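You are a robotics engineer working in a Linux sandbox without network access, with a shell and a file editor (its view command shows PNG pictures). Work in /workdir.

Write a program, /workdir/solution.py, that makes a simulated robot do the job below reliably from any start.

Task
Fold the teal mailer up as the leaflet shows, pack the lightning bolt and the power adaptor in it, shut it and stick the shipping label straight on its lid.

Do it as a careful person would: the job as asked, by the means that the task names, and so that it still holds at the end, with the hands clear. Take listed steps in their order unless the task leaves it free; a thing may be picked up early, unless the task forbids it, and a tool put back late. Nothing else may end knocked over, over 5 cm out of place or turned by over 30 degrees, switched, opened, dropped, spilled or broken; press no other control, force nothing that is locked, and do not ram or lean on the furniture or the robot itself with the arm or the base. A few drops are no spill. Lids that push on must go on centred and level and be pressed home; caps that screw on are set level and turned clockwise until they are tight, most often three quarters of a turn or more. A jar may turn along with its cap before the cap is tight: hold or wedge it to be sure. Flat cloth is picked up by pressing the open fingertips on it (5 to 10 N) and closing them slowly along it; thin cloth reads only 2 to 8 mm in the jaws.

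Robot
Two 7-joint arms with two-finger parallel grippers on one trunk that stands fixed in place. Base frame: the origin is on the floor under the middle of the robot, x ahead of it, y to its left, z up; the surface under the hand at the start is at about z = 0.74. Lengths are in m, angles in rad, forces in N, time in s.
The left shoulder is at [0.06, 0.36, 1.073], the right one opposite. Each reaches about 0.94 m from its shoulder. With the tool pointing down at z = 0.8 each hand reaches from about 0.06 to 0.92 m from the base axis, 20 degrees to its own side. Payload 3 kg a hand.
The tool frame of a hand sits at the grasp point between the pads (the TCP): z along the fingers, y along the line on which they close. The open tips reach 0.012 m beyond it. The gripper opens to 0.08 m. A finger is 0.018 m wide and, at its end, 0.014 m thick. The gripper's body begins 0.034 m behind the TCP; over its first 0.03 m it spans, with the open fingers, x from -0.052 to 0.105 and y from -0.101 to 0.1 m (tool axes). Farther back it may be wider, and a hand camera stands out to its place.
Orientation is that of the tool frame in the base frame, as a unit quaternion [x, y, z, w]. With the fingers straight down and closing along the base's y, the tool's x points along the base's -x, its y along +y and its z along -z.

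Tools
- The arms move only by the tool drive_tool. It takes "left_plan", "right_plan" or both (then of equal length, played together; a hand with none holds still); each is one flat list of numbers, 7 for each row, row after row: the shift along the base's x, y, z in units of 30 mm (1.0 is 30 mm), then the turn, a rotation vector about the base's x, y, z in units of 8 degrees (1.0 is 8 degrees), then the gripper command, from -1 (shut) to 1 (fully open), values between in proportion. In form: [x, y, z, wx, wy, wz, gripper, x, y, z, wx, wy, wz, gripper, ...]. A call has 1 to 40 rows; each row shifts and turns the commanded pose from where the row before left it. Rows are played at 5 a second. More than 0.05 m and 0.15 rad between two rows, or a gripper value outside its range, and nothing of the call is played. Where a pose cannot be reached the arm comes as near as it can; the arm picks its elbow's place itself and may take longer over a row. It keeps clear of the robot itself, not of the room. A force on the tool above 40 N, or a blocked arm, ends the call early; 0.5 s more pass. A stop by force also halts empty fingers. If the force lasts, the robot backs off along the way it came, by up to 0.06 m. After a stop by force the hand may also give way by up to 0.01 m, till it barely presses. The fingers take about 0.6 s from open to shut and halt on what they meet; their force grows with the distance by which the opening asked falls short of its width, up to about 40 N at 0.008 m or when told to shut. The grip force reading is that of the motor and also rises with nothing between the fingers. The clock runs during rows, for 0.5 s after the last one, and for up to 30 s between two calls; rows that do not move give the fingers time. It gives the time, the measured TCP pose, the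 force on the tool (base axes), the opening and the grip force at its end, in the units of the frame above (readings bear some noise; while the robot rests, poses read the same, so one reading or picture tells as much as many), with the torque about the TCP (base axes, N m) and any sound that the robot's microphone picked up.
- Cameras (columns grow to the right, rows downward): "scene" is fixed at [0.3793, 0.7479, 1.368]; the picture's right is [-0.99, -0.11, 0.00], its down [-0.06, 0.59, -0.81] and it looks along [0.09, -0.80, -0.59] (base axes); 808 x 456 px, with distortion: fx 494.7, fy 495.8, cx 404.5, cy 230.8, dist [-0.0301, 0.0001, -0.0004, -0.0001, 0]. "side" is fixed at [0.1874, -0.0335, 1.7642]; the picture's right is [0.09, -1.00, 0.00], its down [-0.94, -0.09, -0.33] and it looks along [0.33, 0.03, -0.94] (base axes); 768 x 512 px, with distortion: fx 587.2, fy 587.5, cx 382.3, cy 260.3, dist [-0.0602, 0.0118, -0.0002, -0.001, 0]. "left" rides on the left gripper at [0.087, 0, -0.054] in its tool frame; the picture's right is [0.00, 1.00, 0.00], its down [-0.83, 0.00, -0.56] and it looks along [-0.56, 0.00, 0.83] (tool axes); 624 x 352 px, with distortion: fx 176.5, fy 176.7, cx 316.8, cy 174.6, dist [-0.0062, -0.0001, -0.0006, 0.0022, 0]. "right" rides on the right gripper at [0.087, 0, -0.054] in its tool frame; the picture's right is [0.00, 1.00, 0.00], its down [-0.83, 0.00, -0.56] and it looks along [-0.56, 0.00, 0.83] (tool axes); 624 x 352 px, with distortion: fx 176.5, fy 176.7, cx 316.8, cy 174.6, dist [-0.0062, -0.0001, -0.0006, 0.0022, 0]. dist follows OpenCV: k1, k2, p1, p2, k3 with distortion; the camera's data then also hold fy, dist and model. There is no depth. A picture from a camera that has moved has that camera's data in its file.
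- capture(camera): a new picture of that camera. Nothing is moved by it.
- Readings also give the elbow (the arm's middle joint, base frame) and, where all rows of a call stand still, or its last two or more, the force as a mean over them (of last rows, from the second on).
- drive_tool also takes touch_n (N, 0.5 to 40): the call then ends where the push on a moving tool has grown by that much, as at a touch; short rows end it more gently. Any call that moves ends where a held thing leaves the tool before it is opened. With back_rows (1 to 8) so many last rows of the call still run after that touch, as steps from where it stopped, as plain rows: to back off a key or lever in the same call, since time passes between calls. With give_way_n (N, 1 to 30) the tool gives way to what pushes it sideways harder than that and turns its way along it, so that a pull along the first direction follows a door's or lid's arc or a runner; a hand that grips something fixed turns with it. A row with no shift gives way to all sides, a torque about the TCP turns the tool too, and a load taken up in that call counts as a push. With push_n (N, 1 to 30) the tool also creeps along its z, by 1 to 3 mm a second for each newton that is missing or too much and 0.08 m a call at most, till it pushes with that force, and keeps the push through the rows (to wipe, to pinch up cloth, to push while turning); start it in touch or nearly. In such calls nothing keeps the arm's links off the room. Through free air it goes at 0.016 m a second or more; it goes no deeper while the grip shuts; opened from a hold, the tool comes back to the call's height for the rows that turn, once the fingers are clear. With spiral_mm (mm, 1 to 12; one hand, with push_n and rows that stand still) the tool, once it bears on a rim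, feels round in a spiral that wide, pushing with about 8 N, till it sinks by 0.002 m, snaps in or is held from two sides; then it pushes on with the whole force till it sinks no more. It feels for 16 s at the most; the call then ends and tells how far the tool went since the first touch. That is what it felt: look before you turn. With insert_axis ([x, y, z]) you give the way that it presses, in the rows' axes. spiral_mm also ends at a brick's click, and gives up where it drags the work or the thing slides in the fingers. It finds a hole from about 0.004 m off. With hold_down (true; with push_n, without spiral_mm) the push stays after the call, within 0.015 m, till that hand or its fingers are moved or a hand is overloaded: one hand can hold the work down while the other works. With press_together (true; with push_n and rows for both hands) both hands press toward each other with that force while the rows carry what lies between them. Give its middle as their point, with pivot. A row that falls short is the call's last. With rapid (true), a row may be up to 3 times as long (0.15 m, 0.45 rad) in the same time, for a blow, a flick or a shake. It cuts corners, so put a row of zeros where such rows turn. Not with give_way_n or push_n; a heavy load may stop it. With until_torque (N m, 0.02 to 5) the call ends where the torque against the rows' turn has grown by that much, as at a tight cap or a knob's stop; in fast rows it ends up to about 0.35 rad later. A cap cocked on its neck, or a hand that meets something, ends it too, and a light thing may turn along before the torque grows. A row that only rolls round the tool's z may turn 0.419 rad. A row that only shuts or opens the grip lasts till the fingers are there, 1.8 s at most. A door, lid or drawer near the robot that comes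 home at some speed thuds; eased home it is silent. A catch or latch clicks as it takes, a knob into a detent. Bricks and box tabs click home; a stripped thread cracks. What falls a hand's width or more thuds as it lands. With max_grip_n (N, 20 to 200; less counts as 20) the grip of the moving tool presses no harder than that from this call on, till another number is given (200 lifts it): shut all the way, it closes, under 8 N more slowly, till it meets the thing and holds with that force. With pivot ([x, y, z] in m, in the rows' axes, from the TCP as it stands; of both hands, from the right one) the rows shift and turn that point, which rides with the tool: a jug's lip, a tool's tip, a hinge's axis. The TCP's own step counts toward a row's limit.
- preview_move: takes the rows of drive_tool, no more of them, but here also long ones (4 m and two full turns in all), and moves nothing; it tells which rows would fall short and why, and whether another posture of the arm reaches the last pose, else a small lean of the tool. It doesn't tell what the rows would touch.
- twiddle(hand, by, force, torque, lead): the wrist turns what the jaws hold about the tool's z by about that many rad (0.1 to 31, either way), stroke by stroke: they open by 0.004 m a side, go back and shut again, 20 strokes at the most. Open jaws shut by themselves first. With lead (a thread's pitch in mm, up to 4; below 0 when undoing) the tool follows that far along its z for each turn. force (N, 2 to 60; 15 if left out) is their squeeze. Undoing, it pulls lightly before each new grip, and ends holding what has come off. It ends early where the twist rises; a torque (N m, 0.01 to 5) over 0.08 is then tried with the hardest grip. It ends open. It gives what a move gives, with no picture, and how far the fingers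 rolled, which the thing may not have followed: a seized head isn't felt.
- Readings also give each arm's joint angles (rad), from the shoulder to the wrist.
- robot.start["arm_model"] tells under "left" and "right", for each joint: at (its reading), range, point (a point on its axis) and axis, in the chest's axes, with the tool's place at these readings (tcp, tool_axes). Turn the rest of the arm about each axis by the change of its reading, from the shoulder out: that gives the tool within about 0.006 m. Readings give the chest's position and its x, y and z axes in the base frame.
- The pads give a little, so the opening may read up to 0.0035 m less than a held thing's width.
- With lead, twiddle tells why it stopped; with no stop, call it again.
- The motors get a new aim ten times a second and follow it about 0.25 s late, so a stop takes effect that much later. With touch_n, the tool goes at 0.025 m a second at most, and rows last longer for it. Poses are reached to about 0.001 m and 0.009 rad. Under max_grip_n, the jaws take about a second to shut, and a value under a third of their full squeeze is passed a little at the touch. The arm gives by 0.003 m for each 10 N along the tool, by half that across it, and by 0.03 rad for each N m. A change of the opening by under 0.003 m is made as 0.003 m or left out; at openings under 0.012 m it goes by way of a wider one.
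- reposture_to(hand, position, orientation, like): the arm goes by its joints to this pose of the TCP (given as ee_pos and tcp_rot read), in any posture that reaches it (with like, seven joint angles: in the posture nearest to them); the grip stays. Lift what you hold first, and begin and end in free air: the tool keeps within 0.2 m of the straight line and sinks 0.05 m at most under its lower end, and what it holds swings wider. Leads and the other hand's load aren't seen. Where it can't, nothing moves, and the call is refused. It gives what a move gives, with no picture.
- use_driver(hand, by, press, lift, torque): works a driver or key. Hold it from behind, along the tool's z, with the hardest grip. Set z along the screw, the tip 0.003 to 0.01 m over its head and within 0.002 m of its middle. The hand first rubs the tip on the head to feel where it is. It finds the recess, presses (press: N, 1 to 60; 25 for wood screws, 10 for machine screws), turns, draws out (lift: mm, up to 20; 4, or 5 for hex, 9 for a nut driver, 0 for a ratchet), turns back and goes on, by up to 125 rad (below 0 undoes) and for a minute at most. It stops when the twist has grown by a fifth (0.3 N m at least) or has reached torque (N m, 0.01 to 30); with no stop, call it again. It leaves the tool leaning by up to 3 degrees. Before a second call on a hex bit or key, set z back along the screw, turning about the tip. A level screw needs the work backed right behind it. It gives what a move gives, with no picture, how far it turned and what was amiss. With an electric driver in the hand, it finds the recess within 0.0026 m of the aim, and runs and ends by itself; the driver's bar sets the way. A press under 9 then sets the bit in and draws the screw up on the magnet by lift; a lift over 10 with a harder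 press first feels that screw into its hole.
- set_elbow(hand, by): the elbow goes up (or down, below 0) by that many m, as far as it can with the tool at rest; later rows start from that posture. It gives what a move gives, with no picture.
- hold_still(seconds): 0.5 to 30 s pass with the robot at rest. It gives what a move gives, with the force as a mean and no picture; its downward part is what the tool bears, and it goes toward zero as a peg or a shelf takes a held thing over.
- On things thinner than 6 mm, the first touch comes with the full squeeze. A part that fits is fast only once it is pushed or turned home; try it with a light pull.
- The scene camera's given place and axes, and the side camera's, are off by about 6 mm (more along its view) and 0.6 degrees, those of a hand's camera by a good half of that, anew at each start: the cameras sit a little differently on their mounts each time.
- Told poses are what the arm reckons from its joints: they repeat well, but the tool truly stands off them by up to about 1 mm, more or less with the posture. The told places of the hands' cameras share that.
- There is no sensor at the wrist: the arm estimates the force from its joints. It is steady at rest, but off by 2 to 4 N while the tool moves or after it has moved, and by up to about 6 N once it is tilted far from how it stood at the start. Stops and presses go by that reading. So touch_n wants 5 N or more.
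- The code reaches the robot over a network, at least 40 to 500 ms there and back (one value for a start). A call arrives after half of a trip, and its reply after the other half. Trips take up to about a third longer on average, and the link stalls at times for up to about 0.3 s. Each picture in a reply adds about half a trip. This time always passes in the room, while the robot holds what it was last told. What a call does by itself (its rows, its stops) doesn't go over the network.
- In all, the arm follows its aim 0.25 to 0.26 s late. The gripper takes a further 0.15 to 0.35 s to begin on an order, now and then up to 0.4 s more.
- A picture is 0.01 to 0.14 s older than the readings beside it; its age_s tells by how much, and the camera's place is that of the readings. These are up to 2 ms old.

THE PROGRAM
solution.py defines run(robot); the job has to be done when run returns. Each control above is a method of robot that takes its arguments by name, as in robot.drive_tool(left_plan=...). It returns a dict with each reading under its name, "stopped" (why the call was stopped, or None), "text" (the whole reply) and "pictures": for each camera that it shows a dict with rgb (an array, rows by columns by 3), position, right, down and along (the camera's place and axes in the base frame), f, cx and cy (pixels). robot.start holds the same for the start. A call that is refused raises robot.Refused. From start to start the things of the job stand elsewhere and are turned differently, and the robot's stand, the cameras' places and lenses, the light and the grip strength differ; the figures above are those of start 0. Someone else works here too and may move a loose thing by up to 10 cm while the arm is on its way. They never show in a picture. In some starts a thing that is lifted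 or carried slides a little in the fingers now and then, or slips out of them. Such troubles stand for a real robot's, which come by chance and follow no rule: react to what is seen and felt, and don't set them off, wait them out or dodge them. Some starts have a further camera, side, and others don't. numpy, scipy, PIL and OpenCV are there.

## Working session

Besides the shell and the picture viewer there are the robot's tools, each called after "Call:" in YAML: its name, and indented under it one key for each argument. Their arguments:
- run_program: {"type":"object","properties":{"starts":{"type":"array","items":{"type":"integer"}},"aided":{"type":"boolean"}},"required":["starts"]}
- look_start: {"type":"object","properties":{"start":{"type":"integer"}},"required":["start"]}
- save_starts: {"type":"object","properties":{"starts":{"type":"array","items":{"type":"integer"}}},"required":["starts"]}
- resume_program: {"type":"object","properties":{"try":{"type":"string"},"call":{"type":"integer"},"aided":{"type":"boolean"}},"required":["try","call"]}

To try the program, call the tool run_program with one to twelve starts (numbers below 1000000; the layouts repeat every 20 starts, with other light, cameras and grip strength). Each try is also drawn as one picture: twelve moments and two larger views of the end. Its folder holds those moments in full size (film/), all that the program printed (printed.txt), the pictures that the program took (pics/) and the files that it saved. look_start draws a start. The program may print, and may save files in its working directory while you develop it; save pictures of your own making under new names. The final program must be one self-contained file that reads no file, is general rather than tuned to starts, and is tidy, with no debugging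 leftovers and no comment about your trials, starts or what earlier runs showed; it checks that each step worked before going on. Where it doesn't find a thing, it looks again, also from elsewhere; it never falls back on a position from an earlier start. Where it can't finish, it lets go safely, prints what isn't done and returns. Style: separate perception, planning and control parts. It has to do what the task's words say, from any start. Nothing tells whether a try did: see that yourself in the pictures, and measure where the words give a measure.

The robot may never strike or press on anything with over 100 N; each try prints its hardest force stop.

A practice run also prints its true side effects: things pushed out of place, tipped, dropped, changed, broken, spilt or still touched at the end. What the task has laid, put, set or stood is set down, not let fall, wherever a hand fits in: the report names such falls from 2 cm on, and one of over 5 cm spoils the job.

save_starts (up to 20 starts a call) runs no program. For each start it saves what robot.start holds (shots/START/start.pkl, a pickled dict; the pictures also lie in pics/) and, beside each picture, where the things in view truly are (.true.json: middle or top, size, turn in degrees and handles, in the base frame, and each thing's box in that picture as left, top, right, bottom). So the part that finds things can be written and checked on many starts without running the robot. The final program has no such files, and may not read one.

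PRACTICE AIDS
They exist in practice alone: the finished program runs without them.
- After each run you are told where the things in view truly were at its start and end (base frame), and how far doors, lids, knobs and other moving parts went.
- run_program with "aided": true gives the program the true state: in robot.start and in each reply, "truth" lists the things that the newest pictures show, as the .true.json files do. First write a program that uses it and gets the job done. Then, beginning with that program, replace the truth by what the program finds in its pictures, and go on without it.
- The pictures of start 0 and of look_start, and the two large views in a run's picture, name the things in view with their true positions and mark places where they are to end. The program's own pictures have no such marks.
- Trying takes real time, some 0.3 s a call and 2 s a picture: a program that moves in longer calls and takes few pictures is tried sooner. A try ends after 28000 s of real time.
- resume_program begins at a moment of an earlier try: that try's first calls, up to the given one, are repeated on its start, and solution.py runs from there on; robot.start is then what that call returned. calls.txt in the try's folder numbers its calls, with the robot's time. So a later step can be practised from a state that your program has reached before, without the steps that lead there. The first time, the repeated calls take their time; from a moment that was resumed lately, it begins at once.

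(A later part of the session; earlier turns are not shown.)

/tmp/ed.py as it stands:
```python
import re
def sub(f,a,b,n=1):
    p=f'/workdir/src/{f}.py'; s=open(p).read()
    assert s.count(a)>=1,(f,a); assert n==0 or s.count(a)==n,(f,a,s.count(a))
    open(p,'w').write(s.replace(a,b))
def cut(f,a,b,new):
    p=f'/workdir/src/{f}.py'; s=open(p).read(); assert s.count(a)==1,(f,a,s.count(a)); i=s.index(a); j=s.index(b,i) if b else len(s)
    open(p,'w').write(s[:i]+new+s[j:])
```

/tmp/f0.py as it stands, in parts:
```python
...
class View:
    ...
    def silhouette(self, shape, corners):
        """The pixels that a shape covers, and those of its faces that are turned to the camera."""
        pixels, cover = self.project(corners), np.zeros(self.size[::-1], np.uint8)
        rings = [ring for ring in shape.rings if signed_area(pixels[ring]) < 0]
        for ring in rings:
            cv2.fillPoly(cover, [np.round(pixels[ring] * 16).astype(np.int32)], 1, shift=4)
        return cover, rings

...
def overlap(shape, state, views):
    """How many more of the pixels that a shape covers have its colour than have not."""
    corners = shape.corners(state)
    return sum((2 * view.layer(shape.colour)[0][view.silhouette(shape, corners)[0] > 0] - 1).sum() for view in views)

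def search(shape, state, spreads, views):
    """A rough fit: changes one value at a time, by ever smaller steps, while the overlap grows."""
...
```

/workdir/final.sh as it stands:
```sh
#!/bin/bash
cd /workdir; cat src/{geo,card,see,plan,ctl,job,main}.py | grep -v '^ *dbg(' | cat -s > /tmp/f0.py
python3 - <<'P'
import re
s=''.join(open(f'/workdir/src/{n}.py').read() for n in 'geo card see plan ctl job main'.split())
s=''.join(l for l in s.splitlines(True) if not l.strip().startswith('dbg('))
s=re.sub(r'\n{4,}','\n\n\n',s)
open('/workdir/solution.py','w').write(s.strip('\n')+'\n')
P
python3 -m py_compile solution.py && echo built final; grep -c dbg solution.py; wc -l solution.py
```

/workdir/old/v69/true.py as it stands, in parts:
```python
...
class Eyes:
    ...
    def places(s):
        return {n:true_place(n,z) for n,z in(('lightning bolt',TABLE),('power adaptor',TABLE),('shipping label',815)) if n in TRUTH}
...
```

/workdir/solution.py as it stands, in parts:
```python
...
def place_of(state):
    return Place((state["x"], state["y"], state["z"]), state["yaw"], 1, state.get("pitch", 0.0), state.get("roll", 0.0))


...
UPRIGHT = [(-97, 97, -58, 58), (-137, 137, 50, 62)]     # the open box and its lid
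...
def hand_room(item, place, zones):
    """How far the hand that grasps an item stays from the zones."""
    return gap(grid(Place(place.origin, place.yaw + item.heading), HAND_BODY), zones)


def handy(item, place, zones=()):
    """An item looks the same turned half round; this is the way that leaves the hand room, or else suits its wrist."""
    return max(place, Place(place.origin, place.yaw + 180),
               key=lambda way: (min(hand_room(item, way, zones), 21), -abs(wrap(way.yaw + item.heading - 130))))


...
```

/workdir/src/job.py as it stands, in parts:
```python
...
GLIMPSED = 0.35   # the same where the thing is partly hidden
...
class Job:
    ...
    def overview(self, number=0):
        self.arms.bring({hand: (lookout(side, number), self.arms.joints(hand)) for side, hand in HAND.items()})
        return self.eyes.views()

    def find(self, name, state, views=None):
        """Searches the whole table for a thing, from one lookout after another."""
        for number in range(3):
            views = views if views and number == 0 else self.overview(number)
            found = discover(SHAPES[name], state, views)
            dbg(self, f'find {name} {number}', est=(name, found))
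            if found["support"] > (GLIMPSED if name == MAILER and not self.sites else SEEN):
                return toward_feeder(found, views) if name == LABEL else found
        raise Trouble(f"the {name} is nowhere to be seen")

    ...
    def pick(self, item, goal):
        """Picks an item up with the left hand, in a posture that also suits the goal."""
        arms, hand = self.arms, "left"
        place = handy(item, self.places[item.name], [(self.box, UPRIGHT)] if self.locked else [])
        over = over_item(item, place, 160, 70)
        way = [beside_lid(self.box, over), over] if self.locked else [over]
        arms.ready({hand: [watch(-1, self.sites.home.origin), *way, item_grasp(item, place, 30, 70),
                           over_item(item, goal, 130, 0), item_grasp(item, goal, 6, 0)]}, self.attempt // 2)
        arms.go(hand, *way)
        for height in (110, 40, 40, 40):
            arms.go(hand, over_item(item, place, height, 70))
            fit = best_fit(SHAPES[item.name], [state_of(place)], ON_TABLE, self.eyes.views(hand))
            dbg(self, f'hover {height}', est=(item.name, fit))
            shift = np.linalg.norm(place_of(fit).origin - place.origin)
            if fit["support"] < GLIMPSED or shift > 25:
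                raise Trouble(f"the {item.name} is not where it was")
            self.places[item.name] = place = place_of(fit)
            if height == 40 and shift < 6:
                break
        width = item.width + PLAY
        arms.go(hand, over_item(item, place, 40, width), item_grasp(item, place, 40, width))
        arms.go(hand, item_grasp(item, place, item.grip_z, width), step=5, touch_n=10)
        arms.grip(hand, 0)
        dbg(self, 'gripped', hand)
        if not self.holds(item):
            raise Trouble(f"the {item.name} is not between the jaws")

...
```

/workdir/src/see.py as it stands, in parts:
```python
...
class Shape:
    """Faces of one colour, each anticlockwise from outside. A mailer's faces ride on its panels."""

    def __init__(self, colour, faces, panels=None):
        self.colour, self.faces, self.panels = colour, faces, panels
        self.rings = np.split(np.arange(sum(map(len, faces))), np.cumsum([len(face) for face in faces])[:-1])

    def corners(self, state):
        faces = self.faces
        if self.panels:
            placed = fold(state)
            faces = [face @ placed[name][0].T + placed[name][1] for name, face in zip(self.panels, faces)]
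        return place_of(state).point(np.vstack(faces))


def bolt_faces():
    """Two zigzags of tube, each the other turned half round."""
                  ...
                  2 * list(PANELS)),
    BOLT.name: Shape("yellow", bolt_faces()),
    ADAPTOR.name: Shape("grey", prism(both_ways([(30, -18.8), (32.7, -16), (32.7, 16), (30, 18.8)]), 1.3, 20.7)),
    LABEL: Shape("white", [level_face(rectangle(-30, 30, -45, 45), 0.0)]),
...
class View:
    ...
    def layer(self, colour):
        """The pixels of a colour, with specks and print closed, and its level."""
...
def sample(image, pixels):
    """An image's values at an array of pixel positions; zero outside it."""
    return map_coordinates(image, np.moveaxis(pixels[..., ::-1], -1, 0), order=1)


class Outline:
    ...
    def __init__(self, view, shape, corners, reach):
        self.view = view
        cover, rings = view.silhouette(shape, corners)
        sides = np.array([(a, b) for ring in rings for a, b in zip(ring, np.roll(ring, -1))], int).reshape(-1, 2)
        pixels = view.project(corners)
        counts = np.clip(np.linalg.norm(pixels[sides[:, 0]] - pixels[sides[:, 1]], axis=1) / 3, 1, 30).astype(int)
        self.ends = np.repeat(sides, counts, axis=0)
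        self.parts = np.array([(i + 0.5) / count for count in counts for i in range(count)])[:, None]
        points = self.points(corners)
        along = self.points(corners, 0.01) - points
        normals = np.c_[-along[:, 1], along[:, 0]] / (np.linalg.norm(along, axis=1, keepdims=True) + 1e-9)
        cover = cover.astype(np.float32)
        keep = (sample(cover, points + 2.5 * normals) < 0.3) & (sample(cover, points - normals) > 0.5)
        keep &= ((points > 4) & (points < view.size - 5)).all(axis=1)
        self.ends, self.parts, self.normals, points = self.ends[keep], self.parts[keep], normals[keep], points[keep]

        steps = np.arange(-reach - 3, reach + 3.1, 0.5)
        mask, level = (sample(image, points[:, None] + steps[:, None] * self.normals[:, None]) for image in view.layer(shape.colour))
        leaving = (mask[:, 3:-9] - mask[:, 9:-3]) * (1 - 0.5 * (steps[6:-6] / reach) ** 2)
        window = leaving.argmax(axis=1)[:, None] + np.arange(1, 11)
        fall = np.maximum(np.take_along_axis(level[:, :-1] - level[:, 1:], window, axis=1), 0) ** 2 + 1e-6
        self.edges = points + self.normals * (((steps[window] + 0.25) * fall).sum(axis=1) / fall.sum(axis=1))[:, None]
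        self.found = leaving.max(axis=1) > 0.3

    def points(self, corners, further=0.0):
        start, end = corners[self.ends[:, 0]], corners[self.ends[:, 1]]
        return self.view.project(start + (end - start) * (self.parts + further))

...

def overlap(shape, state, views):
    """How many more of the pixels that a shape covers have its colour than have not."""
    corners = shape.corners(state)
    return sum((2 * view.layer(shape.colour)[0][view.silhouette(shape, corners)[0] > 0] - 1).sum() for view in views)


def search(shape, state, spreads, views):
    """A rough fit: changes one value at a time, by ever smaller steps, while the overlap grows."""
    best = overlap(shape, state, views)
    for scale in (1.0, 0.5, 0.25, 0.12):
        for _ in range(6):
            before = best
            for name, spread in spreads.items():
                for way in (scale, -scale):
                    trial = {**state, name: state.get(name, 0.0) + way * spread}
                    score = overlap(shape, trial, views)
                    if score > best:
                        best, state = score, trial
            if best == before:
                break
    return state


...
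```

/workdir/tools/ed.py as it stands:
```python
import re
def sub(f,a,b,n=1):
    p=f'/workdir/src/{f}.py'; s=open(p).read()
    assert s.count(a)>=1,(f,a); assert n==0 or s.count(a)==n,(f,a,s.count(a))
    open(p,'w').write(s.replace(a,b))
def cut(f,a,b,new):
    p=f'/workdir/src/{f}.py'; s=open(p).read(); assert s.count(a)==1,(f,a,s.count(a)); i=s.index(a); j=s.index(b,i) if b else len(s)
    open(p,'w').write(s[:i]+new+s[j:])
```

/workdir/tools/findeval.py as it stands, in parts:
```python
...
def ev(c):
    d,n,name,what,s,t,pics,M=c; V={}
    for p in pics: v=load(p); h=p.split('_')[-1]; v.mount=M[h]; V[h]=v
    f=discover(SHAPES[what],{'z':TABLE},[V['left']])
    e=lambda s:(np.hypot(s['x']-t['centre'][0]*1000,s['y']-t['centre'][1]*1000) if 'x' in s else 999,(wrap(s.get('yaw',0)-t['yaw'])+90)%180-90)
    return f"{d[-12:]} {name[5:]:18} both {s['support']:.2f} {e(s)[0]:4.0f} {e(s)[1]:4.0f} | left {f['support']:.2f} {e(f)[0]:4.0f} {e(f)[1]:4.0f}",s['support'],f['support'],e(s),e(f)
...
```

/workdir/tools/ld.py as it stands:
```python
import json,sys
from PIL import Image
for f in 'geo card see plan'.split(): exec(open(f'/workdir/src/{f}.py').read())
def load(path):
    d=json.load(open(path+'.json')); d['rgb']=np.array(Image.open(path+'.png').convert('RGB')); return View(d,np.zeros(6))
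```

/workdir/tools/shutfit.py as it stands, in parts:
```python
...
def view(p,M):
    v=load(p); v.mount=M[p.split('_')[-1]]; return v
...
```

```bash
cd /workdir; cp src/see.py old/see_108.py; cat > /tmp/e3.py <<'P'
exec(open('tools/ed.py').read())
sub('see','''    """Faces of one colour, each anticlockwise from outside. A mailer's faces ride on its panels."""

    def __init__(self, colour, faces, panels=None):
        self.colour, self.faces, self.panels = colour, faces, panels
''','''    """Faces of one colour, each anticlockwise from outside. A mailer's faces ride on its panels.

    Where a picture shows the colour `screen` in place of its own, the shape is taken to be hidden."""

    def __init__(self, colour, faces, panels=None, screen=None):
        self.colour, self.faces, self.panels, self.screen = colour, faces, panels, screen
''')
sub('see','''Shape("yellow", bolt_faces()),''','''Shape("yellow", bolt_faces(), screen="teal"),''')
sub('see','''1.3, 20.7)),''','''1.3, 20.7), screen="teal"),''')
sub('see','''        self.ends, self.parts, self.normals, points = ''','''        if shape.screen:
            across = points[:, None] + np.array([-3.0, 0.0, 3.0])[:, None] * normals[:, None]
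            keep &= sample(view.layer(shape.screen)[0], across).min(axis=1) < 0.9
        self.ends, self.parts, self.normals, points = ''')
P
python3 /tmp/e3.py; sed -i "s/\[V\['left'\]\])/[V['right'],V['left']])/" tools/findeval.py; python3 tools/findeval.py 108 107 102 080 103 2>&1 | tail -70 | sed 's/left/new/;s/both/old/'
```

```text
108_start413 power adaptor 0    old 0.37    4  -14 | new 0.53    4  -14
108_start413 power adaptor 1    old 0.43    1   -3 | new 0.75    1   -3
107_start410 power adaptor 0    old 0.22    4  -29 | new 0.41    4  -29
107_start413 lightning bolt 0   old 0.45    1   -2 | new 0.54    1   -2
107_start413 power adaptor 0    old 0.15    5   41 | new 0.36    5   41
107_start414 lightning bolt 0   old 0.44    3   -7 | new 0.64    3   -7
107_start414 power adaptor 0    old 0.34    3  -11 | new 0.66    3  -11
107_start415 power adaptor 0    old 0.33    2  -12 | new 0.33    2  -12
107_start415 power adaptor 0    old 0.31    2  -13 | new 0.33    8  -11
107_start415 power adaptor 0    old 0.44    2    1 | new 0.44    2    1
107_start415 power adaptor 0    old 0.34    2  -11 | new 0.38    2  -11
107_start415 power adaptor 0    old 0.49    2   -7 | new 0.49    2   -7
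107_start415 power adaptor 0    old 0.33    3  -15 | new 0.33    3  -15
107_start415 power adaptor 0    old 0.36    2  -13 | new 0.36    2  -13
102_start306 lightning bolt 0   old 0.35    0    6 | new 0.59    0    6
102_start306 power adaptor 0    old 0.50    4  -12 | new 0.63    4  -13
102_start310 power adaptor 0    old 0.41    2    4 | new 0.86    2    4
102_start313 power adaptor 0    old 0.30  140  -49 | new 0.60   15  -79
102_start313 power adaptor 0    old 0.23    3  -61 | new 0.46    3  -61
102_start313 power adaptor 0    old 0.38    1    5 | new 0.92    1    5
102_start313 power adaptor 0    old 0.22  160   84 | new 0.52   16  -80
102_start313 power adaptor 0    old 0.26  155  -84 | new 0.45    9  -76
102_start313 power adaptor 0    old 0.25  154  -79 | new 0.31  156  -79
102_start313 power adaptor 0    old 0.16   16  -81 | new 0.45   16  -81
102_start317 lightning bolt 0   old 0.59    4   -2 | new 0.62    4   -2
s/080_start0 power adaptor 0    old 0.84    0    8 | new 0.84    0    8
/080_start10 power adaptor 0    old 0.41    1    7 | new 0.79    1    7
/080_start12 power adaptor 0    old 0.48    5  -13 | new 0.63    5  -13
/080_start13 power adaptor 0    old 0.28    3   14 | new 0.55    3   14
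/080_start14 lightning bolt 0   old 0.50    1    1 | new 0.50    1    1
/080_start14 lightning bolt 0   old 0.49    1   -2 | new 0.72    1   -2
/080_start14 power adaptor 0    old 0.42    2    1 | new 0.96    2    1
/080_start15 lightning bolt 0   old 0.48 1095   52 | new 0.57    3    2
/080_start16 lightning bolt 0   old 0.58    2   -2 | new 0.67    2   -2
/080_start18 lightning bolt 0   old 0.44    4    2 | new 0.52    4    2
/080_start19 power adaptor 0    old 0.56    3  -11 | new 0.78    3   12
s/080_start5 lightning bolt 0   old 0.58    1    0 | new 0.58    1    0
s/080_start5 lightning bolt 0   old 0.48  923   -4 | new 0.48  923   -4
s/080_start5 power adaptor 0    old 0.42    5    3 | new 0.83    5    3
103_start213 lightning bolt 0   old 0.48    4   -3 | new 0.59    4   -3
103_start213 power adaptor 0    old 0.46    2   -4 | new 0.93    2   -4
103_start308 lightning bolt 0   old 0.34    2   -1 | new 0.48    2   -1
103_start313 lightning bolt 0   old 0.50    1   -0 | new 0.65    1   -0
103_start313 power adaptor 0    old 0.45    2    1 | new 1.00    2    1
103_start314 lightning bolt 0   old 0.49    2    0 | new 0.49    2    0
103_start314 lightning bolt 0   old 0.44    1   -2 | new 0.65    1   -2
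103_start314 power adaptor 0    old 0.44    2    3 | new 0.96    2    3
122 0.7717121588089331 0.8333333333333334
```

```bash
cd /workdir; cat > /tmp/e4.py <<'P'
exec(open('tools/ed.py').read())
cut('see','def overlap(shape, state, views):','def search(','''def overlap(shape, state, views):
    """How many more of the pixels that a shape covers have its colour than have not. Hidden ones do not count."""
    corners, score = shape.corners(state), 0.0
    for view in views:
        covered = view.silhouette(shape, corners)[0] > 0
        own = view.layer(shape.colour)[0][covered]
        hidden = view.layer(shape.screen)[0][covered] if shape.screen else 0.0
        score += (own - (1 - own) * (1 - hidden)).sum()
    return score


''')
sub('job','else self.overview(number)','else self.overview((number + self.attempt // 2) % 3)')
P
python3 /tmp/e4.py; python3 tools/findeval.py 108 107 102 080 103 2>&1 | tail -70 | sed 's/left/new/;s/both/old/' | awk '{ if ($(NF-2)<0.62 || $(NF-1)>6 || $NF>7 || $NF<-7) print }'
```

```text
108_start413 power adaptor 0    old 0.37    4  -14 | new 0.60    3  -13
107_start410 power adaptor 0    old 0.22    4  -29 | new 0.36    2   25
107_start413 lightning bolt 0   old 0.45    1   -2 | new 0.54    1   -2
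107_start413 power adaptor 0    old 0.15    5   41 | new 0.58   21   -1
107_start415 power adaptor 0    old 0.33    2  -12 | new 0.33    2  -12
107_start415 power adaptor 0    old 0.31    2  -13 | new 0.34    2  -13
107_start415 power adaptor 0    old 0.44    2    1 | new 0.48    2   -2
107_start415 power adaptor 0    old 0.34    2  -11 | new 0.30    8  -11
107_start415 power adaptor 0    old 0.49    2   -7 | new 0.49    2   -7
107_start415 power adaptor 0    old 0.33    3  -15 | new 0.47    3   -7
107_start415 power adaptor 0    old 0.36    2  -13 | new 0.36    2  -13
102_start310 power adaptor 0    old 0.41    2    4 | new 0.52    1   21
s/080_start0 power adaptor 0    old 0.84    0    8 | new 0.84    0    8
/080_start14 lightning bolt 0   old 0.50    1    1 | new 0.50    1    1
/080_start14 power adaptor 0    old 0.42    2    1 | new 0.50    4  -17
/080_start15 lightning bolt 0   old 0.48 1095   52 | new 0.58    3    1
/080_start18 lightning bolt 0   old 0.44    4    2 | new 0.55    3    1
s/080_start5 lightning bolt 0   old 0.58    1    0 | new 0.58    1    0
s/080_start5 lightning bolt 0   old 0.48  923   -4 | new 0.48  923   -4
103_start213 lightning bolt 0   old 0.48    4   -3 | new 0.59    4   -3
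103_start308 lightning bolt 0   old 0.34    2   -1 | new 0.48    2   -1
103_start314 lightning bolt 0   old 0.49    2    0 | new 0.49    2    0
```

```bash
cd /workdir; cat > /tmp/e5.py <<'P'
exec(open('tools/ed.py').read())
sub('job','''        arms, hand = self.arms, "left"
        place = handy(item, self.places[item.name], [(self.box, UPRIGHT)] if self.locked else [])
''','''        arms, hand, zones = self.arms, "left", [(self.box, UPRIGHT)] if self.locked else []
        place = handy(item, self.places[item.name], zones)
''')
sub('job','''if self.locked else [over]''','''if zones else [over]''')
sub('job','''            if fit["support"] < GLIMPSED or shift > 25:''','''            if fit["support"] < GLIMPSED or shift > 15 and hand_room(item, place_of(fit), zones) < 5:''')
P
python3 /tmp/e5.py; sed -n '/def pick/,/def release/p' src/job.py; ./final.sh; cp solution.py old/final_109.py
```

```text
    def pick(self, item, goal):
        """Picks an item up with the left hand, in a posture that also suits the goal."""
        arms, hand, zones = self.arms, "left", [(self.box, UPRIGHT)] if self.locked else []
        place = handy(item, self.places[item.name], zones)
        over = over_item(item, place, 160, 70)
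        way = [beside_lid(self.box, over), over] if zones else [over]
        arms.ready({hand: [watch(-1, self.sites.home.origin), *way, item_grasp(item, place, 30, 70),
                           over_item(item, goal, 130, 0), item_grasp(item, goal, 6, 0)]}, self.attempt // 2)
        arms.go(hand, *way)
        for height in (110, 40, 40, 40):
            arms.go(hand, over_item(item, place, height, 70))
            fit = best_fit(SHAPES[item.name], [state_of(place)], ON_TABLE, self.eyes.views(hand))
            dbg(self, f'hover {height}', est=(item.name, fit))
            shift = np.linalg.norm(place_of(fit).origin - place.origin)
            if fit["support"] < GLIMPSED or shift > 15 and hand_room(item, place_of(fit), zones) < 5:
                raise Trouble(f"the {item.name} is not where it was")
            self.places[item.name] = place = place_of(fit)
            if height == 40 and shift < 6:
                break
        width = item.width + PLAY
        arms.go(hand, over_item(item, place, 40, width), item_grasp(item, place, 40, width))
        arms.go(hand, item_grasp(item, place, item.grip_z, width), step=5, touch_n=10)
        arms.grip(hand, 0)
        dbg(self, 'gripped', hand)
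        if not self.holds(item):
            raise Trouble(f"the {item.name} is not between the jaws")

    @contextmanager
    def carrying(self, item, goal):
        """Picks an item up, and sets it back down if what follows goes wrong."""
        self.pick(item, goal)
        arms, place = self.arms, self.places[item.name]
        lifted = over_item(item, place, 130, 0)
        try:
            arms.go("left", 20.0, item_grasp(item, place, 30, 0), 45.0, lifted)
            yield
        except self.troubles:
            if self.holds(item) and arms.told["left"].width == 0:
                arms.move({"left": [raised(pose, TABLE + OVER_LID) for pose in (arms.told["left"], lifted)]})
                self.put_down(item, place)
            raise

    def release(self, item, place, height):
built final
0
1935 solution.py
```

Call:
run_program:
  starts: [501,503,504,506,507,508,511,514,515,516]

```text
start 501: the program ran to its end; ended at 1051 s after 462 calls; force stops 0; side effects: none; picture: runs/109_start501/film.png
truly, at the start (base frame, m): teal mailer middle [0.474, 0.033, 0.741], turned -25.0 degrees; lightning bolt middle [0.658, 0.397, 0.748], turned 82.0 degrees; teal mailer inside top [0.476, 0.037, 0.743], turned -25.0 degrees; power adaptor middle [0.483, 0.386, 0.751], turned -124.0 degrees; shipping label middle [0.607, -0.252, 0.815], turned -61.0 degrees; teal mailer front wall middle [0.437, -0.046, 0.741], turned to 0.0 degrees (shut 90.0, open 0.0); teal mailer right front ear middle [0.541, -0.094, 0.741], turned to -0.0 degrees (shut 90.0, open 0.0); teal mailer right outer wall middle [0.587, -0.02, 0.741], turned to -0.0 degrees (shut 90.0, open 0.0); teal mailer right wall top middle [0.619, -0.034, 0.741], turned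 to 0.0 degrees (shut 90.0, open 0.0); teal mailer left front ear middle [0.333, 0.004, 0.741], turned to -0.0 degrees (shut 90.0, open 0.0); teal mailer right inner wall middle [0.65, -0.049, 0.741], turned to 0.0 degrees (shut 90.0, open 0.0); teal mailer back wall middle [0.511, 0.113, 0.741], turned to -0.0 degrees (shut 90.0, open 0.0); teal mailer right back ear middle [0.615, 0.063, 0.741], turned to 0.0 degrees (shut 90.0, open 0.0); teal mailer left outer wall middle [0.361, 0.087, 0.741], turned to -0.0 degrees (shut 90.0, open 0.0); label feeder middle [0.641, -0.234, 0.777], turned -61.0 degrees; teal mailer tuck flap middle [0.583, 0.266, 0.741], turned to -0.0 degrees (shut 90.0, open 0.0)
truly, at the end (base frame, m): teal mailer middle [0.475, 0.003, 0.741], turned -91.0 degrees; lightning bolt middle [0.474, 0.025, 0.751], turned 134.0 degrees; teal mailer inside top [0.479, 0.003, 0.743], turned -91.0 degrees; power adaptor middle [0.47, -0.035, 0.754], turned -1.0 degrees; shipping label middle [0.474, -0.017, 0.804], turned -92.0 degrees; teal mailer right wall top middle [0.474, -0.087, 0.805], turned to 89.6 degrees (shut 90.0, open 0.0); teal mailer left wall top middle [0.476, 0.093, 0.805], turned to 87.8 degrees (shut 90.0, open 0.0); teal mailer right lid wing middle [0.475, -0.077, 0.779], turned to 94.6 degrees (shut 90.0, open 0.0); teal mailer left lid wing middle [0.477, 0.083, 0.779], turned to 94.0 degrees (shut 90.0, open 0.0); teal mailer right outer wall middle [0.474, -0.091, 0.773], turned to 89.6 degrees (shut 90.0, open 0.0); teal mailer left outer wall middle [0.476, 0.096, 0.773], turned to 89.6 degrees (shut 90.0, open 0.0); teal mailer right inner wall middle [0.474, -0.083, 0.774], turned to 89.8 degrees (shut 90.0, open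 0.0); teal mailer left inner wall middle [0.476, 0.089, 0.774], turned to 91.5 degrees (shut 90.0, open 0.0); teal mailer right front ear middle [0.442, -0.087, 0.772], turned to 89.5 degrees (shut 90.0, open 0.0); teal mailer left front ear middle [0.445, 0.093, 0.772], turned to 89.5 degrees (shut 90.0, open 0.0); teal mailer right back ear middle [0.505, -0.088, 0.771], turned to 89.5 degrees (shut 90.0, open 0.0)
truly, parts that move: teal mailer front wall turns from 90 (shut) to 0 (open) degrees: 0 at the start, 0 to 142.2 on the way, 89.4 at the end; teal mailer right front ear turns from 90 (shut) to 0 (open) degrees: -0 at the start, -12.1 to 146.1 on the way, 89.5 at the end; teal mailer right outer wall turns from 90 (shut) to 0 (open) degrees: -0 at the start, -1.8 to 90.4 on the way, 89.6 at the end; teal mailer right wall top turns from 90 (shut) to 0 (open) degrees: 0 at the start, -0.1 to 99.1 on the way, 89.6 at the end; teal mailer left front ear turns from 90 (shut) to 0 (open) degrees: -0 at the start, -12.1 to 144.6 on the way, 89.5 at the end; teal mailer right inner wall turns from 90 (shut) to 0 (open) degrees: 0 at the start, 0 to 95.7 on the way, 89.8 at the end; teal mailer back wall turns from 90 (shut) to 0 (open) degrees: -0 at the start, -0.5 to 144.4 on the way, 90.9 at the end; teal mailer right back ear turns from 90 (shut) to 0 (open) degrees: 0 at the start, -18 to 151.9 on the way, 89.5 at the end
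The mailer is folded, packed, shut and labelled.

start 503: the program ran to its end; ended at 961 s after 450 calls; force stops 0; side effects: none; picture: runs/109_start503/film.png
truly, at the start (base frame, m): teal mailer middle [0.5, -0.037, 0.741], turned -86.0 degrees; lightning bolt middle [0.563, 0.415, 0.748], turned -150.0 degrees; teal mailer inside top [0.504, -0.036, 0.743], turned -86.0 degrees; power adaptor middle [0.621, 0.285, 0.751], turned -62.0 degrees; shipping label middle [0.695, -0.324, 0.815], turned -112.0 degrees; teal mailer left inner wall middle [0.486, 0.157, 0.741], turned to 0.0 degrees (shut 90.0, open 0.0); teal mailer right wall top middle [0.511, -0.196, 0.741], turned to 0.0 degrees (shut 90.0, open 0.0); teal mailer left wall top middle [0.489, 0.123, 0.741], turned to 0.0 degrees (shut 90.0, open 0.0); teal mailer right inner wall middle [0.514, -0.23, 0.741], turned to 0.0 degrees (shut 90.0, open 0.0); teal mailer right outer wall middle [0.509, -0.161, 0.741], turned to -0.0 degrees (shut 90.0, open 0.0); teal mailer left back ear middle [0.578, 0.084, 0.741], turned to 0.0 degrees (shut 90.0, open 0.0); teal mailer right back ear middle [0.595, -0.145, 0.741], turned to 0.0 degrees (shut 90.0, open 0.0); teal mailer left outer wall middle [0.491, 0.088, 0.741], turned to -0.0 degrees (shut 90.0, open 0.0); teal mailer right front ear middle [0.422, -0.157, 0.741], turned to -0.0 degrees (shut 90.0, open 0.0); teal mailer left lid wing middle [0.667, 0.081, 0.741], turned to 0.0 degrees (shut 90.0, open 0.0); teal mailer right lid wing middle [0.682, -0.129, 0.741], turned to 0.0 degrees (shut 90.0, open 0.0)
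truly, at the end (base frame, m): teal mailer middle [0.487, 0.002, 0.741], turned -87.0 degrees; lightning bolt middle [0.483, 0.026, 0.751], turned -41.0 degrees; teal mailer inside top [0.491, 0.003, 0.743], turned -87.0 degrees; power adaptor middle [0.496, -0.035, 0.754], turned -3.0 degrees; shipping label middle [0.489, -0.018, 0.806], turned -86.0 degrees; teal mailer right wall top middle [0.492, -0.088, 0.804], turned to 90.5 degrees (shut 90.0, open 0.0); teal mailer left wall top middle [0.482, 0.092, 0.805], turned to 87.4 degrees (shut 90.0, open 0.0); teal mailer right lid wing middle [0.492, -0.077, 0.781], turned to 95.1 degrees (shut 90.0, open 0.0); teal mailer left lid wing middle [0.483, 0.082, 0.781], turned to 95.4 degrees (shut 90.0, open 0.0); teal mailer right outer wall middle [0.492, -0.091, 0.773], turned to 89.6 degrees (shut 90.0, open 0.0); teal mailer left outer wall middle [0.482, 0.096, 0.773], turned to 89.6 degrees (shut 90.0, open 0.0); teal mailer right inner wall middle [0.492, -0.084, 0.773], turned to 88.8 degrees (shut 90.0, open 0.0); teal mailer left inner wall middle [0.482, 0.089, 0.774], turned to 92.0 degrees (shut 90.0, open 0.0); teal mailer right front ear middle [0.46, -0.089, 0.772], turned to 89.5 degrees (shut 90.0, open 0.0); teal mailer left back ear middle [0.513, 0.094, 0.772], turned to 89.5 degrees (shut 90.0, open 0.0); teal mailer right back ear middle [0.523, -0.086, 0.771], turned to 89.5 degrees (shut 90.0, open 0.0)
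truly, parts that move: teal mailer left inner wall turns from 90 (shut) to 0 (open) degrees: 0 at the start, 0 to 121.2 on the way, 92 at the end; teal mailer right wall top turns from 90 (shut) to 0 (open) degrees: 0 at the start, -0.6 to 90.9 on the way, 90.5 at the end; teal mailer left wall top turns from 90 (shut) to 0 (open) degrees: 0 at the start, -0.2 to 89.4 on the way, 87.4 at the end; teal mailer right inner wall turns from 90 (shut) to 0 (open) degrees: 0 at the start, -0.4 to 97.8 on the way, 88.8 at the end; teal mailer right outer wall turns from 90 (shut) to 0 (open) degrees: -0 at the start, -2.7 to 90.5 on the way, 89.6 at the end; teal mailer left back ear turns from 90 (shut) to 0 (open) degrees: 0 at the start, -14.4 to 153 on the way, 89.5 at the end; teal mailer right back ear turns from 90 (shut) to 0 (open) degrees: 0 at the start, -14.4 to 149.8 on the way, 89.5 at the end; teal mailer left outer wall turns from 90 (shut) to 0 (open) degrees: -0 at the start, -0.1 to 90.4 on the way, 89.6 at the end
The mailer is folded, packed, shut and labelled.

start 504: the program ran to its end; ended at 1002 s after 487 calls; force stops 0; side effects: none; picture: runs/109_start504/film.png
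truly, at the start (base frame, m): teal mailer middle [0.519, 0.004, 0.741], turned -118.0 degrees; lightning bolt middle [0.448, 0.271, 0.748], turned -100.0 degrees; teal mailer inside top [0.522, 0.002, 0.743], turned -118.0 degrees; power adaptor middle [0.548, 0.219, 0.751], turned 58.0 degrees; shipping label middle [0.689, -0.424, 0.815], turned -84.0 degrees; teal mailer right back ear middle [0.543, -0.138, 0.741], turned to 0.0 degrees (shut 90.0, open 0.0); teal mailer right lid wing middle [0.625, -0.17, 0.741], turned to 0.0 degrees (shut 90.0, open 0.0); teal mailer right wall top middle [0.445, -0.138, 0.741], turned to 0.0 degrees (shut 90.0, open 0.0); teal mailer left inner wall middle [0.609, 0.176, 0.741], turned to 0.0 degrees (shut 90.0, open 0.0); teal mailer right inner wall middle [0.429, -0.168, 0.741], turned to 0.0 degrees (shut 90.0, open 0.0); teal mailer right outer wall middle [0.461, -0.107, 0.741], turned to -0.0 degrees (shut 90.0, open 0.0); teal mailer left wall top middle [0.593, 0.146, 0.741], turned to 0.0 degrees (shut 90.0, open 0.0); teal mailer back wall middle [0.597, -0.037, 0.741], turned to -0.0 degrees (shut 90.0, open 0.0); teal mailer lid middle [0.674, -0.077, 0.741], turned to -0.0 degrees (shut 90.0, open 0.0); teal mailer left front ear middle [0.495, 0.146, 0.741], turned to -0.0 degrees (shut 90.0, open 0.0); teal mailer left outer wall middle [0.577, 0.115, 0.741], turned to -0.0 degrees (shut 90.0, open 0.0)
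truly, at the end (base frame, m): teal mailer middle [0.478, 0.006, 0.741], turned -91.0 degrees; lightning bolt middle [0.473, 0.031, 0.751], turned -46.0 degrees; teal mailer inside top [0.482, 0.006, 0.743], turned -91.0 degrees; power adaptor middle [0.471, -0.032, 0.754], turned 179.0 degrees; shipping label middle [0.477, -0.014, 0.806], turned -91.0 degrees; teal mailer left wall top middle [0.479, 0.097, 0.805], turned to 87.8 degrees (shut 90.0, open 0.0); teal mailer right wall top middle [0.476, -0.084, 0.804], turned to 91.3 degrees (shut 90.0, open 0.0); teal mailer left lid wing middle [0.48, 0.087, 0.781], turned to 93.1 degrees (shut 90.0, open 0.0); teal mailer right lid wing middle [0.477, -0.075, 0.781], turned to 91.3 degrees (shut 90.0, open 0.0); teal mailer left outer wall middle [0.479, 0.1, 0.773], turned to 89.6 degrees (shut 90.0, open 0.0); teal mailer left inner wall middle [0.479, 0.093, 0.774], turned to 91.5 degrees (shut 90.0, open 0.0); teal mailer right outer wall middle [0.476, -0.087, 0.773], turned to 89.6 degrees (shut 90.0, open 0.0); teal mailer left front ear middle [0.447, 0.097, 0.772], turned to 89.5 degrees (shut 90.0, open 0.0); teal mailer right inner wall middle [0.476, -0.08, 0.773], turned to 88.0 degrees (shut 90.0, open 0.0); teal mailer left back ear middle [0.51, 0.096, 0.771], turned to 89.5 degrees (shut 90.0, open 0.0); teal mailer right front ear middle [0.444, -0.083, 0.772], turned to 89.5 degrees (shut 90.0, open 0.0)
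truly, parts that move: teal mailer right back ear turns from 90 (shut) to 0 (open) degrees: 0 at the start, -17.1 to 144.8 on the way, 89.5 at the end; teal mailer right lid wing turns from 90 (shut) to 0 (open) degrees: 0 at the start, -0.7 to 158 on the way, 91.3 at the end; teal mailer right wall top turns from 90 (shut) to 0 (open) degrees: 0 at the start, -0.2 to 98.8 on the way, 91.3 at the end; teal mailer left inner wall turns from 90 (shut) to 0 (open) degrees: 0 at the start, 0 to 115.5 on the way, 91.5 at the end; teal mailer right inner wall turns from 90 (shut) to 0 (open) degrees: 0 at the start, 0 to 103.9 on the way, 88 at the end; teal mailer right outer wall turns from 90 (shut) to 0 (open) degrees: -0 at the start, -2.1 to 90.3 on the way, 89.6 at the end; teal mailer left wall top turns from 90 (shut) to 0 (open) degrees: 0 at the start, -0.3 to 89.4 on the way, 87.8 at the end; teal mailer back wall turns from 90 (shut) to 0 (open) degrees: -0 at the start, -0.3 to 144 on the way, 90.8 at the end
The mailer is folded, packed, shut and labelled.

start 506: the program ran to its end; ended at 895 s after 478 calls; force stops 0; side effects: none; picture: runs/109_start506/film.png
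truly, at the start (base frame, m): teal mailer middle [0.457, -0.013, 0.741], turned -78.0 degrees; lightning bolt middle [0.744, 0.174, 0.748], turned 7.0 degrees; teal mailer inside top [0.461, -0.013, 0.743], turned -78.0 degrees; power adaptor middle [0.574, 0.371, 0.751], turned 39.0 degrees; shipping label middle [0.643, -0.276, 0.815], turned -94.0 degrees; label feeder middle [0.681, -0.279, 0.777], turned -94.0 degrees; teal mailer right inner wall middle [0.495, -0.204, 0.741], turned to 0.0 degrees (shut 90.0, open 0.0); teal mailer right wall top middle [0.489, -0.17, 0.741], turned to 0.0 degrees (shut 90.0, open 0.0); teal mailer right back ear middle [0.565, -0.109, 0.741], turned to 0.0 degrees (shut 90.0, open 0.0); teal mailer right outer wall middle [0.482, -0.136, 0.741], turned to -0.0 degrees (shut 90.0, open 0.0); teal mailer right lid wing middle [0.649, -0.082, 0.741], turned to 0.0 degrees (shut 90.0, open 0.0); teal mailer right front ear middle [0.395, -0.143, 0.741], turned to -0.0 degrees (shut 90.0, open 0.0); teal mailer back wall middle [0.543, 0.004, 0.741], turned to -0.0 degrees (shut 90.0, open 0.0); teal mailer lid middle [0.628, 0.022, 0.741], turned to -0.0 degrees (shut 90.0, open 0.0); teal mailer left lid wing middle [0.607, 0.125, 0.741], turned to 0.0 degrees (shut 90.0, open 0.0); teal mailer left inner wall middle [0.418, 0.177, 0.741], turned to 0.0 degrees (shut 90.0, open 0.0)
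truly, at the end (base frame, m): teal mailer middle [0.477, 0.003, 0.741], turned -88.0 degrees; lightning bolt middle [0.475, 0.028, 0.751], turned -44.0 degrees; teal mailer inside top [0.481, 0.003, 0.743], turned -88.0 degrees; power adaptor middle [0.485, -0.035, 0.754], turned 179.0 degrees; shipping label middle [0.481, -0.016, 0.804], turned -88.0 degrees; teal mailer left wall top middle [0.474, 0.093, 0.805], turned to 86.9 degrees (shut 90.0, open 0.0); teal mailer right wall top middle [0.48, -0.087, 0.805], turned to 89.3 degrees (shut 90.0, open 0.0); teal mailer left lid wing middle [0.475, 0.083, 0.779], turned to 93.8 degrees (shut 90.0, open 0.0); teal mailer right lid wing middle [0.481, -0.078, 0.779], turned to 91.8 degrees (shut 90.0, open 0.0); teal mailer left outer wall middle [0.474, 0.096, 0.773], turned to 89.6 degrees (shut 90.0, open 0.0); teal mailer right outer wall middle [0.48, -0.091, 0.773], turned to 89.6 degrees (shut 90.0, open 0.0); teal mailer left inner wall middle [0.474, 0.089, 0.774], turned to 92.4 degrees (shut 90.0, open 0.0); teal mailer right inner wall middle [0.48, -0.083, 0.774], turned to 90.1 degrees (shut 90.0, open 0.0); teal mailer right front ear middle [0.448, -0.088, 0.772], turned to 89.5 degrees (shut 90.0, open 0.0); teal mailer left back ear middle [0.505, 0.094, 0.771], turned to 89.5 degrees (shut 90.0, open 0.0); teal mailer left front ear middle [0.442, 0.092, 0.772], turned to 89.5 degrees (shut 90.0, open 0.0)
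truly, parts that move: teal mailer right inner wall turns from 90 (shut) to 0 (open) degrees: 0 at the start, 0 to 109.6 on the way, 90.1 at the end; teal mailer right wall top turns from 90 (shut) to 0 (open) degrees: 0 at the start, -0.2 to 98.9 on the way, 89.3 at the end; teal mailer right back ear turns from 90 (shut) to 0 (open) degrees: 0 at the start, -16.7 to 150.3 on the way, 89.5 at the end; teal mailer right outer wall turns from 90 (shut) to 0 (open) degrees: -0 at the start, -2.1 to 90.4 on the way, 89.6 at the end; teal mailer right lid wing turns from 90 (shut) to 0 (open) degrees: 0 at the start, -0.5 to 159.5 on the way, 91.8 at the end; teal mailer right front ear turns from 90 (shut) to 0 (open) degrees: -0 at the start, -13.4 to 145.1 on the way, 89.5 at the end; teal mailer back wall turns from 90 (shut) to 0 (open) degrees: -0 at the start, -0.3 to 143.9 on the way, 90.9 at the end; teal mailer lid turns from 90 (shut) to 0 (open) degrees: -0 at the start, -0.1 to 91.5 on the way, 91.5 at the end
The mailer is folded, packed, shut and labelled.

start 507: the program ran to its end; ended at 925 s after 467 calls; force stops 0; side effects: none; picture: runs/109_start507/film.png
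truly, at the start (base frame, m): teal mailer middle [0.513, 0.171, 0.741], turned -54.0 degrees; lightning bolt middle [0.641, 0.442, 0.748], turned -55.0 degrees; teal mailer inside top [0.516, 0.173, 0.743], turned -54.0 degrees; power adaptor middle [0.487, 0.374, 0.751], turned -126.0 degrees; shipping label middle [0.555, -0.231, 0.815], turned -89.0 degrees; teal mailer right inner wall middle [0.627, 0.014, 0.741], turned to 0.0 degrees (shut 90.0, open 0.0); teal mailer right wall top middle [0.607, 0.042, 0.741], turned to 0.0 degrees (shut 90.0, open 0.0); teal mailer right outer wall middle [0.586, 0.07, 0.741], turned to -0.0 degrees (shut 90.0, open 0.0); teal mailer right front ear middle [0.51, 0.027, 0.741], turned to -0.0 degrees (shut 90.0, open 0.0); teal mailer left lid wing middle [0.592, 0.359, 0.741], turned to 0.0 degrees (shut 90.0, open 0.0); teal mailer left back ear middle [0.515, 0.315, 0.741], turned to 0.0 degrees (shut 90.0, open 0.0); teal mailer right back ear middle [0.651, 0.129, 0.741], turned to 0.0 degrees (shut 90.0, open 0.0); teal mailer left inner wall middle [0.399, 0.328, 0.741], turned to 0.0 degrees (shut 90.0, open 0.0); label feeder middle [0.593, -0.231, 0.777], turned -89.0 degrees; teal mailer left wall top middle [0.419, 0.3, 0.741], turned to 0.0 degrees (shut 90.0, open 0.0); teal mailer left outer wall middle [0.439, 0.272, 0.741], turned to -0.0 degrees (shut 90.0, open 0.0)
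truly, at the end (base frame, m): teal mailer middle [0.511, 0.0, 0.741], turned -74.0 degrees; lightning bolt middle [0.507, 0.02, 0.751], turned -25.0 degrees; power adaptor middle [0.518, -0.024, 0.756], turned 0.0 degrees; shipping label middle [0.517, -0.021, 0.804], turned -74.0 degrees; teal mailer right wall top middle [0.536, -0.087, 0.805], turned to 89.1 degrees (shut 90.0, open 0.0); teal mailer left wall top middle [0.486, 0.087, 0.805], turned to 87.8 degrees (shut 90.0, open 0.0); label feeder middle [0.593, -0.231, 0.777], turned -89.0 degrees; teal mailer left lid wing middle [0.49, 0.078, 0.779], turned to 94.1 degrees (shut 90.0, open 0.0); teal mailer right lid wing middle [0.534, -0.077, 0.779], turned to 94.3 degrees (shut 90.0, open 0.0); teal mailer left back ear middle [0.516, 0.095, 0.771], turned to 89.5 degrees (shut 90.0, open 0.0); teal mailer right outer wall middle [0.537, -0.09, 0.773], turned to 89.6 degrees (shut 90.0, open 0.0); teal mailer left outer wall middle [0.485, 0.09, 0.773], turned to 89.6 degrees (shut 90.0, open 0.0); teal mailer right inner wall middle [0.535, -0.083, 0.774], turned to 90.2 degrees (shut 90.0, open 0.0); teal mailer left inner wall middle [0.487, 0.083, 0.774], turned to 91.5 degrees (shut 90.0, open 0.0); teal mailer right back ear middle [0.565, -0.078, 0.771], turned to 89.5 degrees (shut 90.0, open 0.0); teal mailer left front ear middle [0.456, 0.078, 0.772], turned to 89.5 degrees (shut 90.0, open 0.0)
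truly, parts that move: teal mailer right inner wall turns from 90 (shut) to 0 (open) degrees: 0 at the start, -0.2 to 106.5 on the way, 90.2 at the end; teal mailer right wall top turns from 90 (shut) to 0 (open) degrees: 0 at the start, -0.5 to 98.6 on the way, 89.1 at the end; teal mailer right outer wall turns from 90 (shut) to 0 (open) degrees: -0 at the start, -2.4 to 90.4 on the way, 89.6 at the end; teal mailer right front ear turns from 90 (shut) to 0 (open) degrees: -0 at the start, -18.2 to 143.6 on the way, 89.5 at the end; teal mailer left lid wing turns from 90 (shut) to 0 (open) degrees: 0 at the start, -39.7 to 163.2 on the way, 94.1 at the end; teal mailer left back ear turns from 90 (shut) to 0 (open) degrees: 0 at the start, -14.4 to 152.8 on the way, 89.5 at the end; teal mailer right back ear turns from 90 (shut) to 0 (open) degrees: 0 at the start, -14.4 to 151.5 on the way, 89.5 at the end; teal mailer left inner wall turns from 90 (shut) to 0 (open) degrees: 0 at the start, 0 to 121.9 on the way, 91.5 at the end
The mailer is folded, packed, shut and labelled.

start 508: the program ran to its end; ended at 960 s after 508 calls; force stops 1, the hardest at 40 N; side effects: none; picture: runs/109_start508/film.png
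truly, at the start (base frame, m): teal mailer middle [0.462, 0.11, 0.741], turned -95.0 degrees; lightning bolt middle [0.675, 0.304, 0.748], turned -46.0 degrees; teal mailer inside top [0.466, 0.109, 0.743], turned -95.0 degrees; power adaptor middle [0.378, 0.355, 0.751], turned -34.0 degrees; shipping label middle [0.628, -0.293, 0.815], turned -60.0 degrees; teal mailer left inner wall middle [0.48, 0.303, 0.741], turned to 0.0 degrees (shut 90.0, open 0.0); teal mailer left wall top middle [0.477, 0.269, 0.741], turned to 0.0 degrees (shut 90.0, open 0.0); teal mailer left front ear middle [0.386, 0.232, 0.741], turned to -0.0 degrees (shut 90.0, open 0.0); teal mailer left outer wall middle [0.473, 0.234, 0.741], turned to -0.0 degrees (shut 90.0, open 0.0); teal mailer right inner wall middle [0.443, -0.083, 0.741], turned to 0.0 degrees (shut 90.0, open 0.0); teal mailer right back ear middle [0.537, -0.013, 0.741], turned to 0.0 degrees (shut 90.0, open 0.0); teal mailer right wall top middle [0.447, -0.049, 0.741], turned to 0.0 degrees (shut 90.0, open 0.0); teal mailer right outer wall middle [0.45, -0.015, 0.741], turned to -0.0 degrees (shut 90.0, open 0.0); teal mailer right lid wing middle [0.626, -0.011, 0.741], turned to 0.0 degrees (shut 90.0, open 0.0); teal mailer left back ear middle [0.559, 0.216, 0.741], turned to 0.0 degrees (shut 90.0, open 0.0); label feeder middle [0.661, -0.274, 0.777], turned -60.0 degrees
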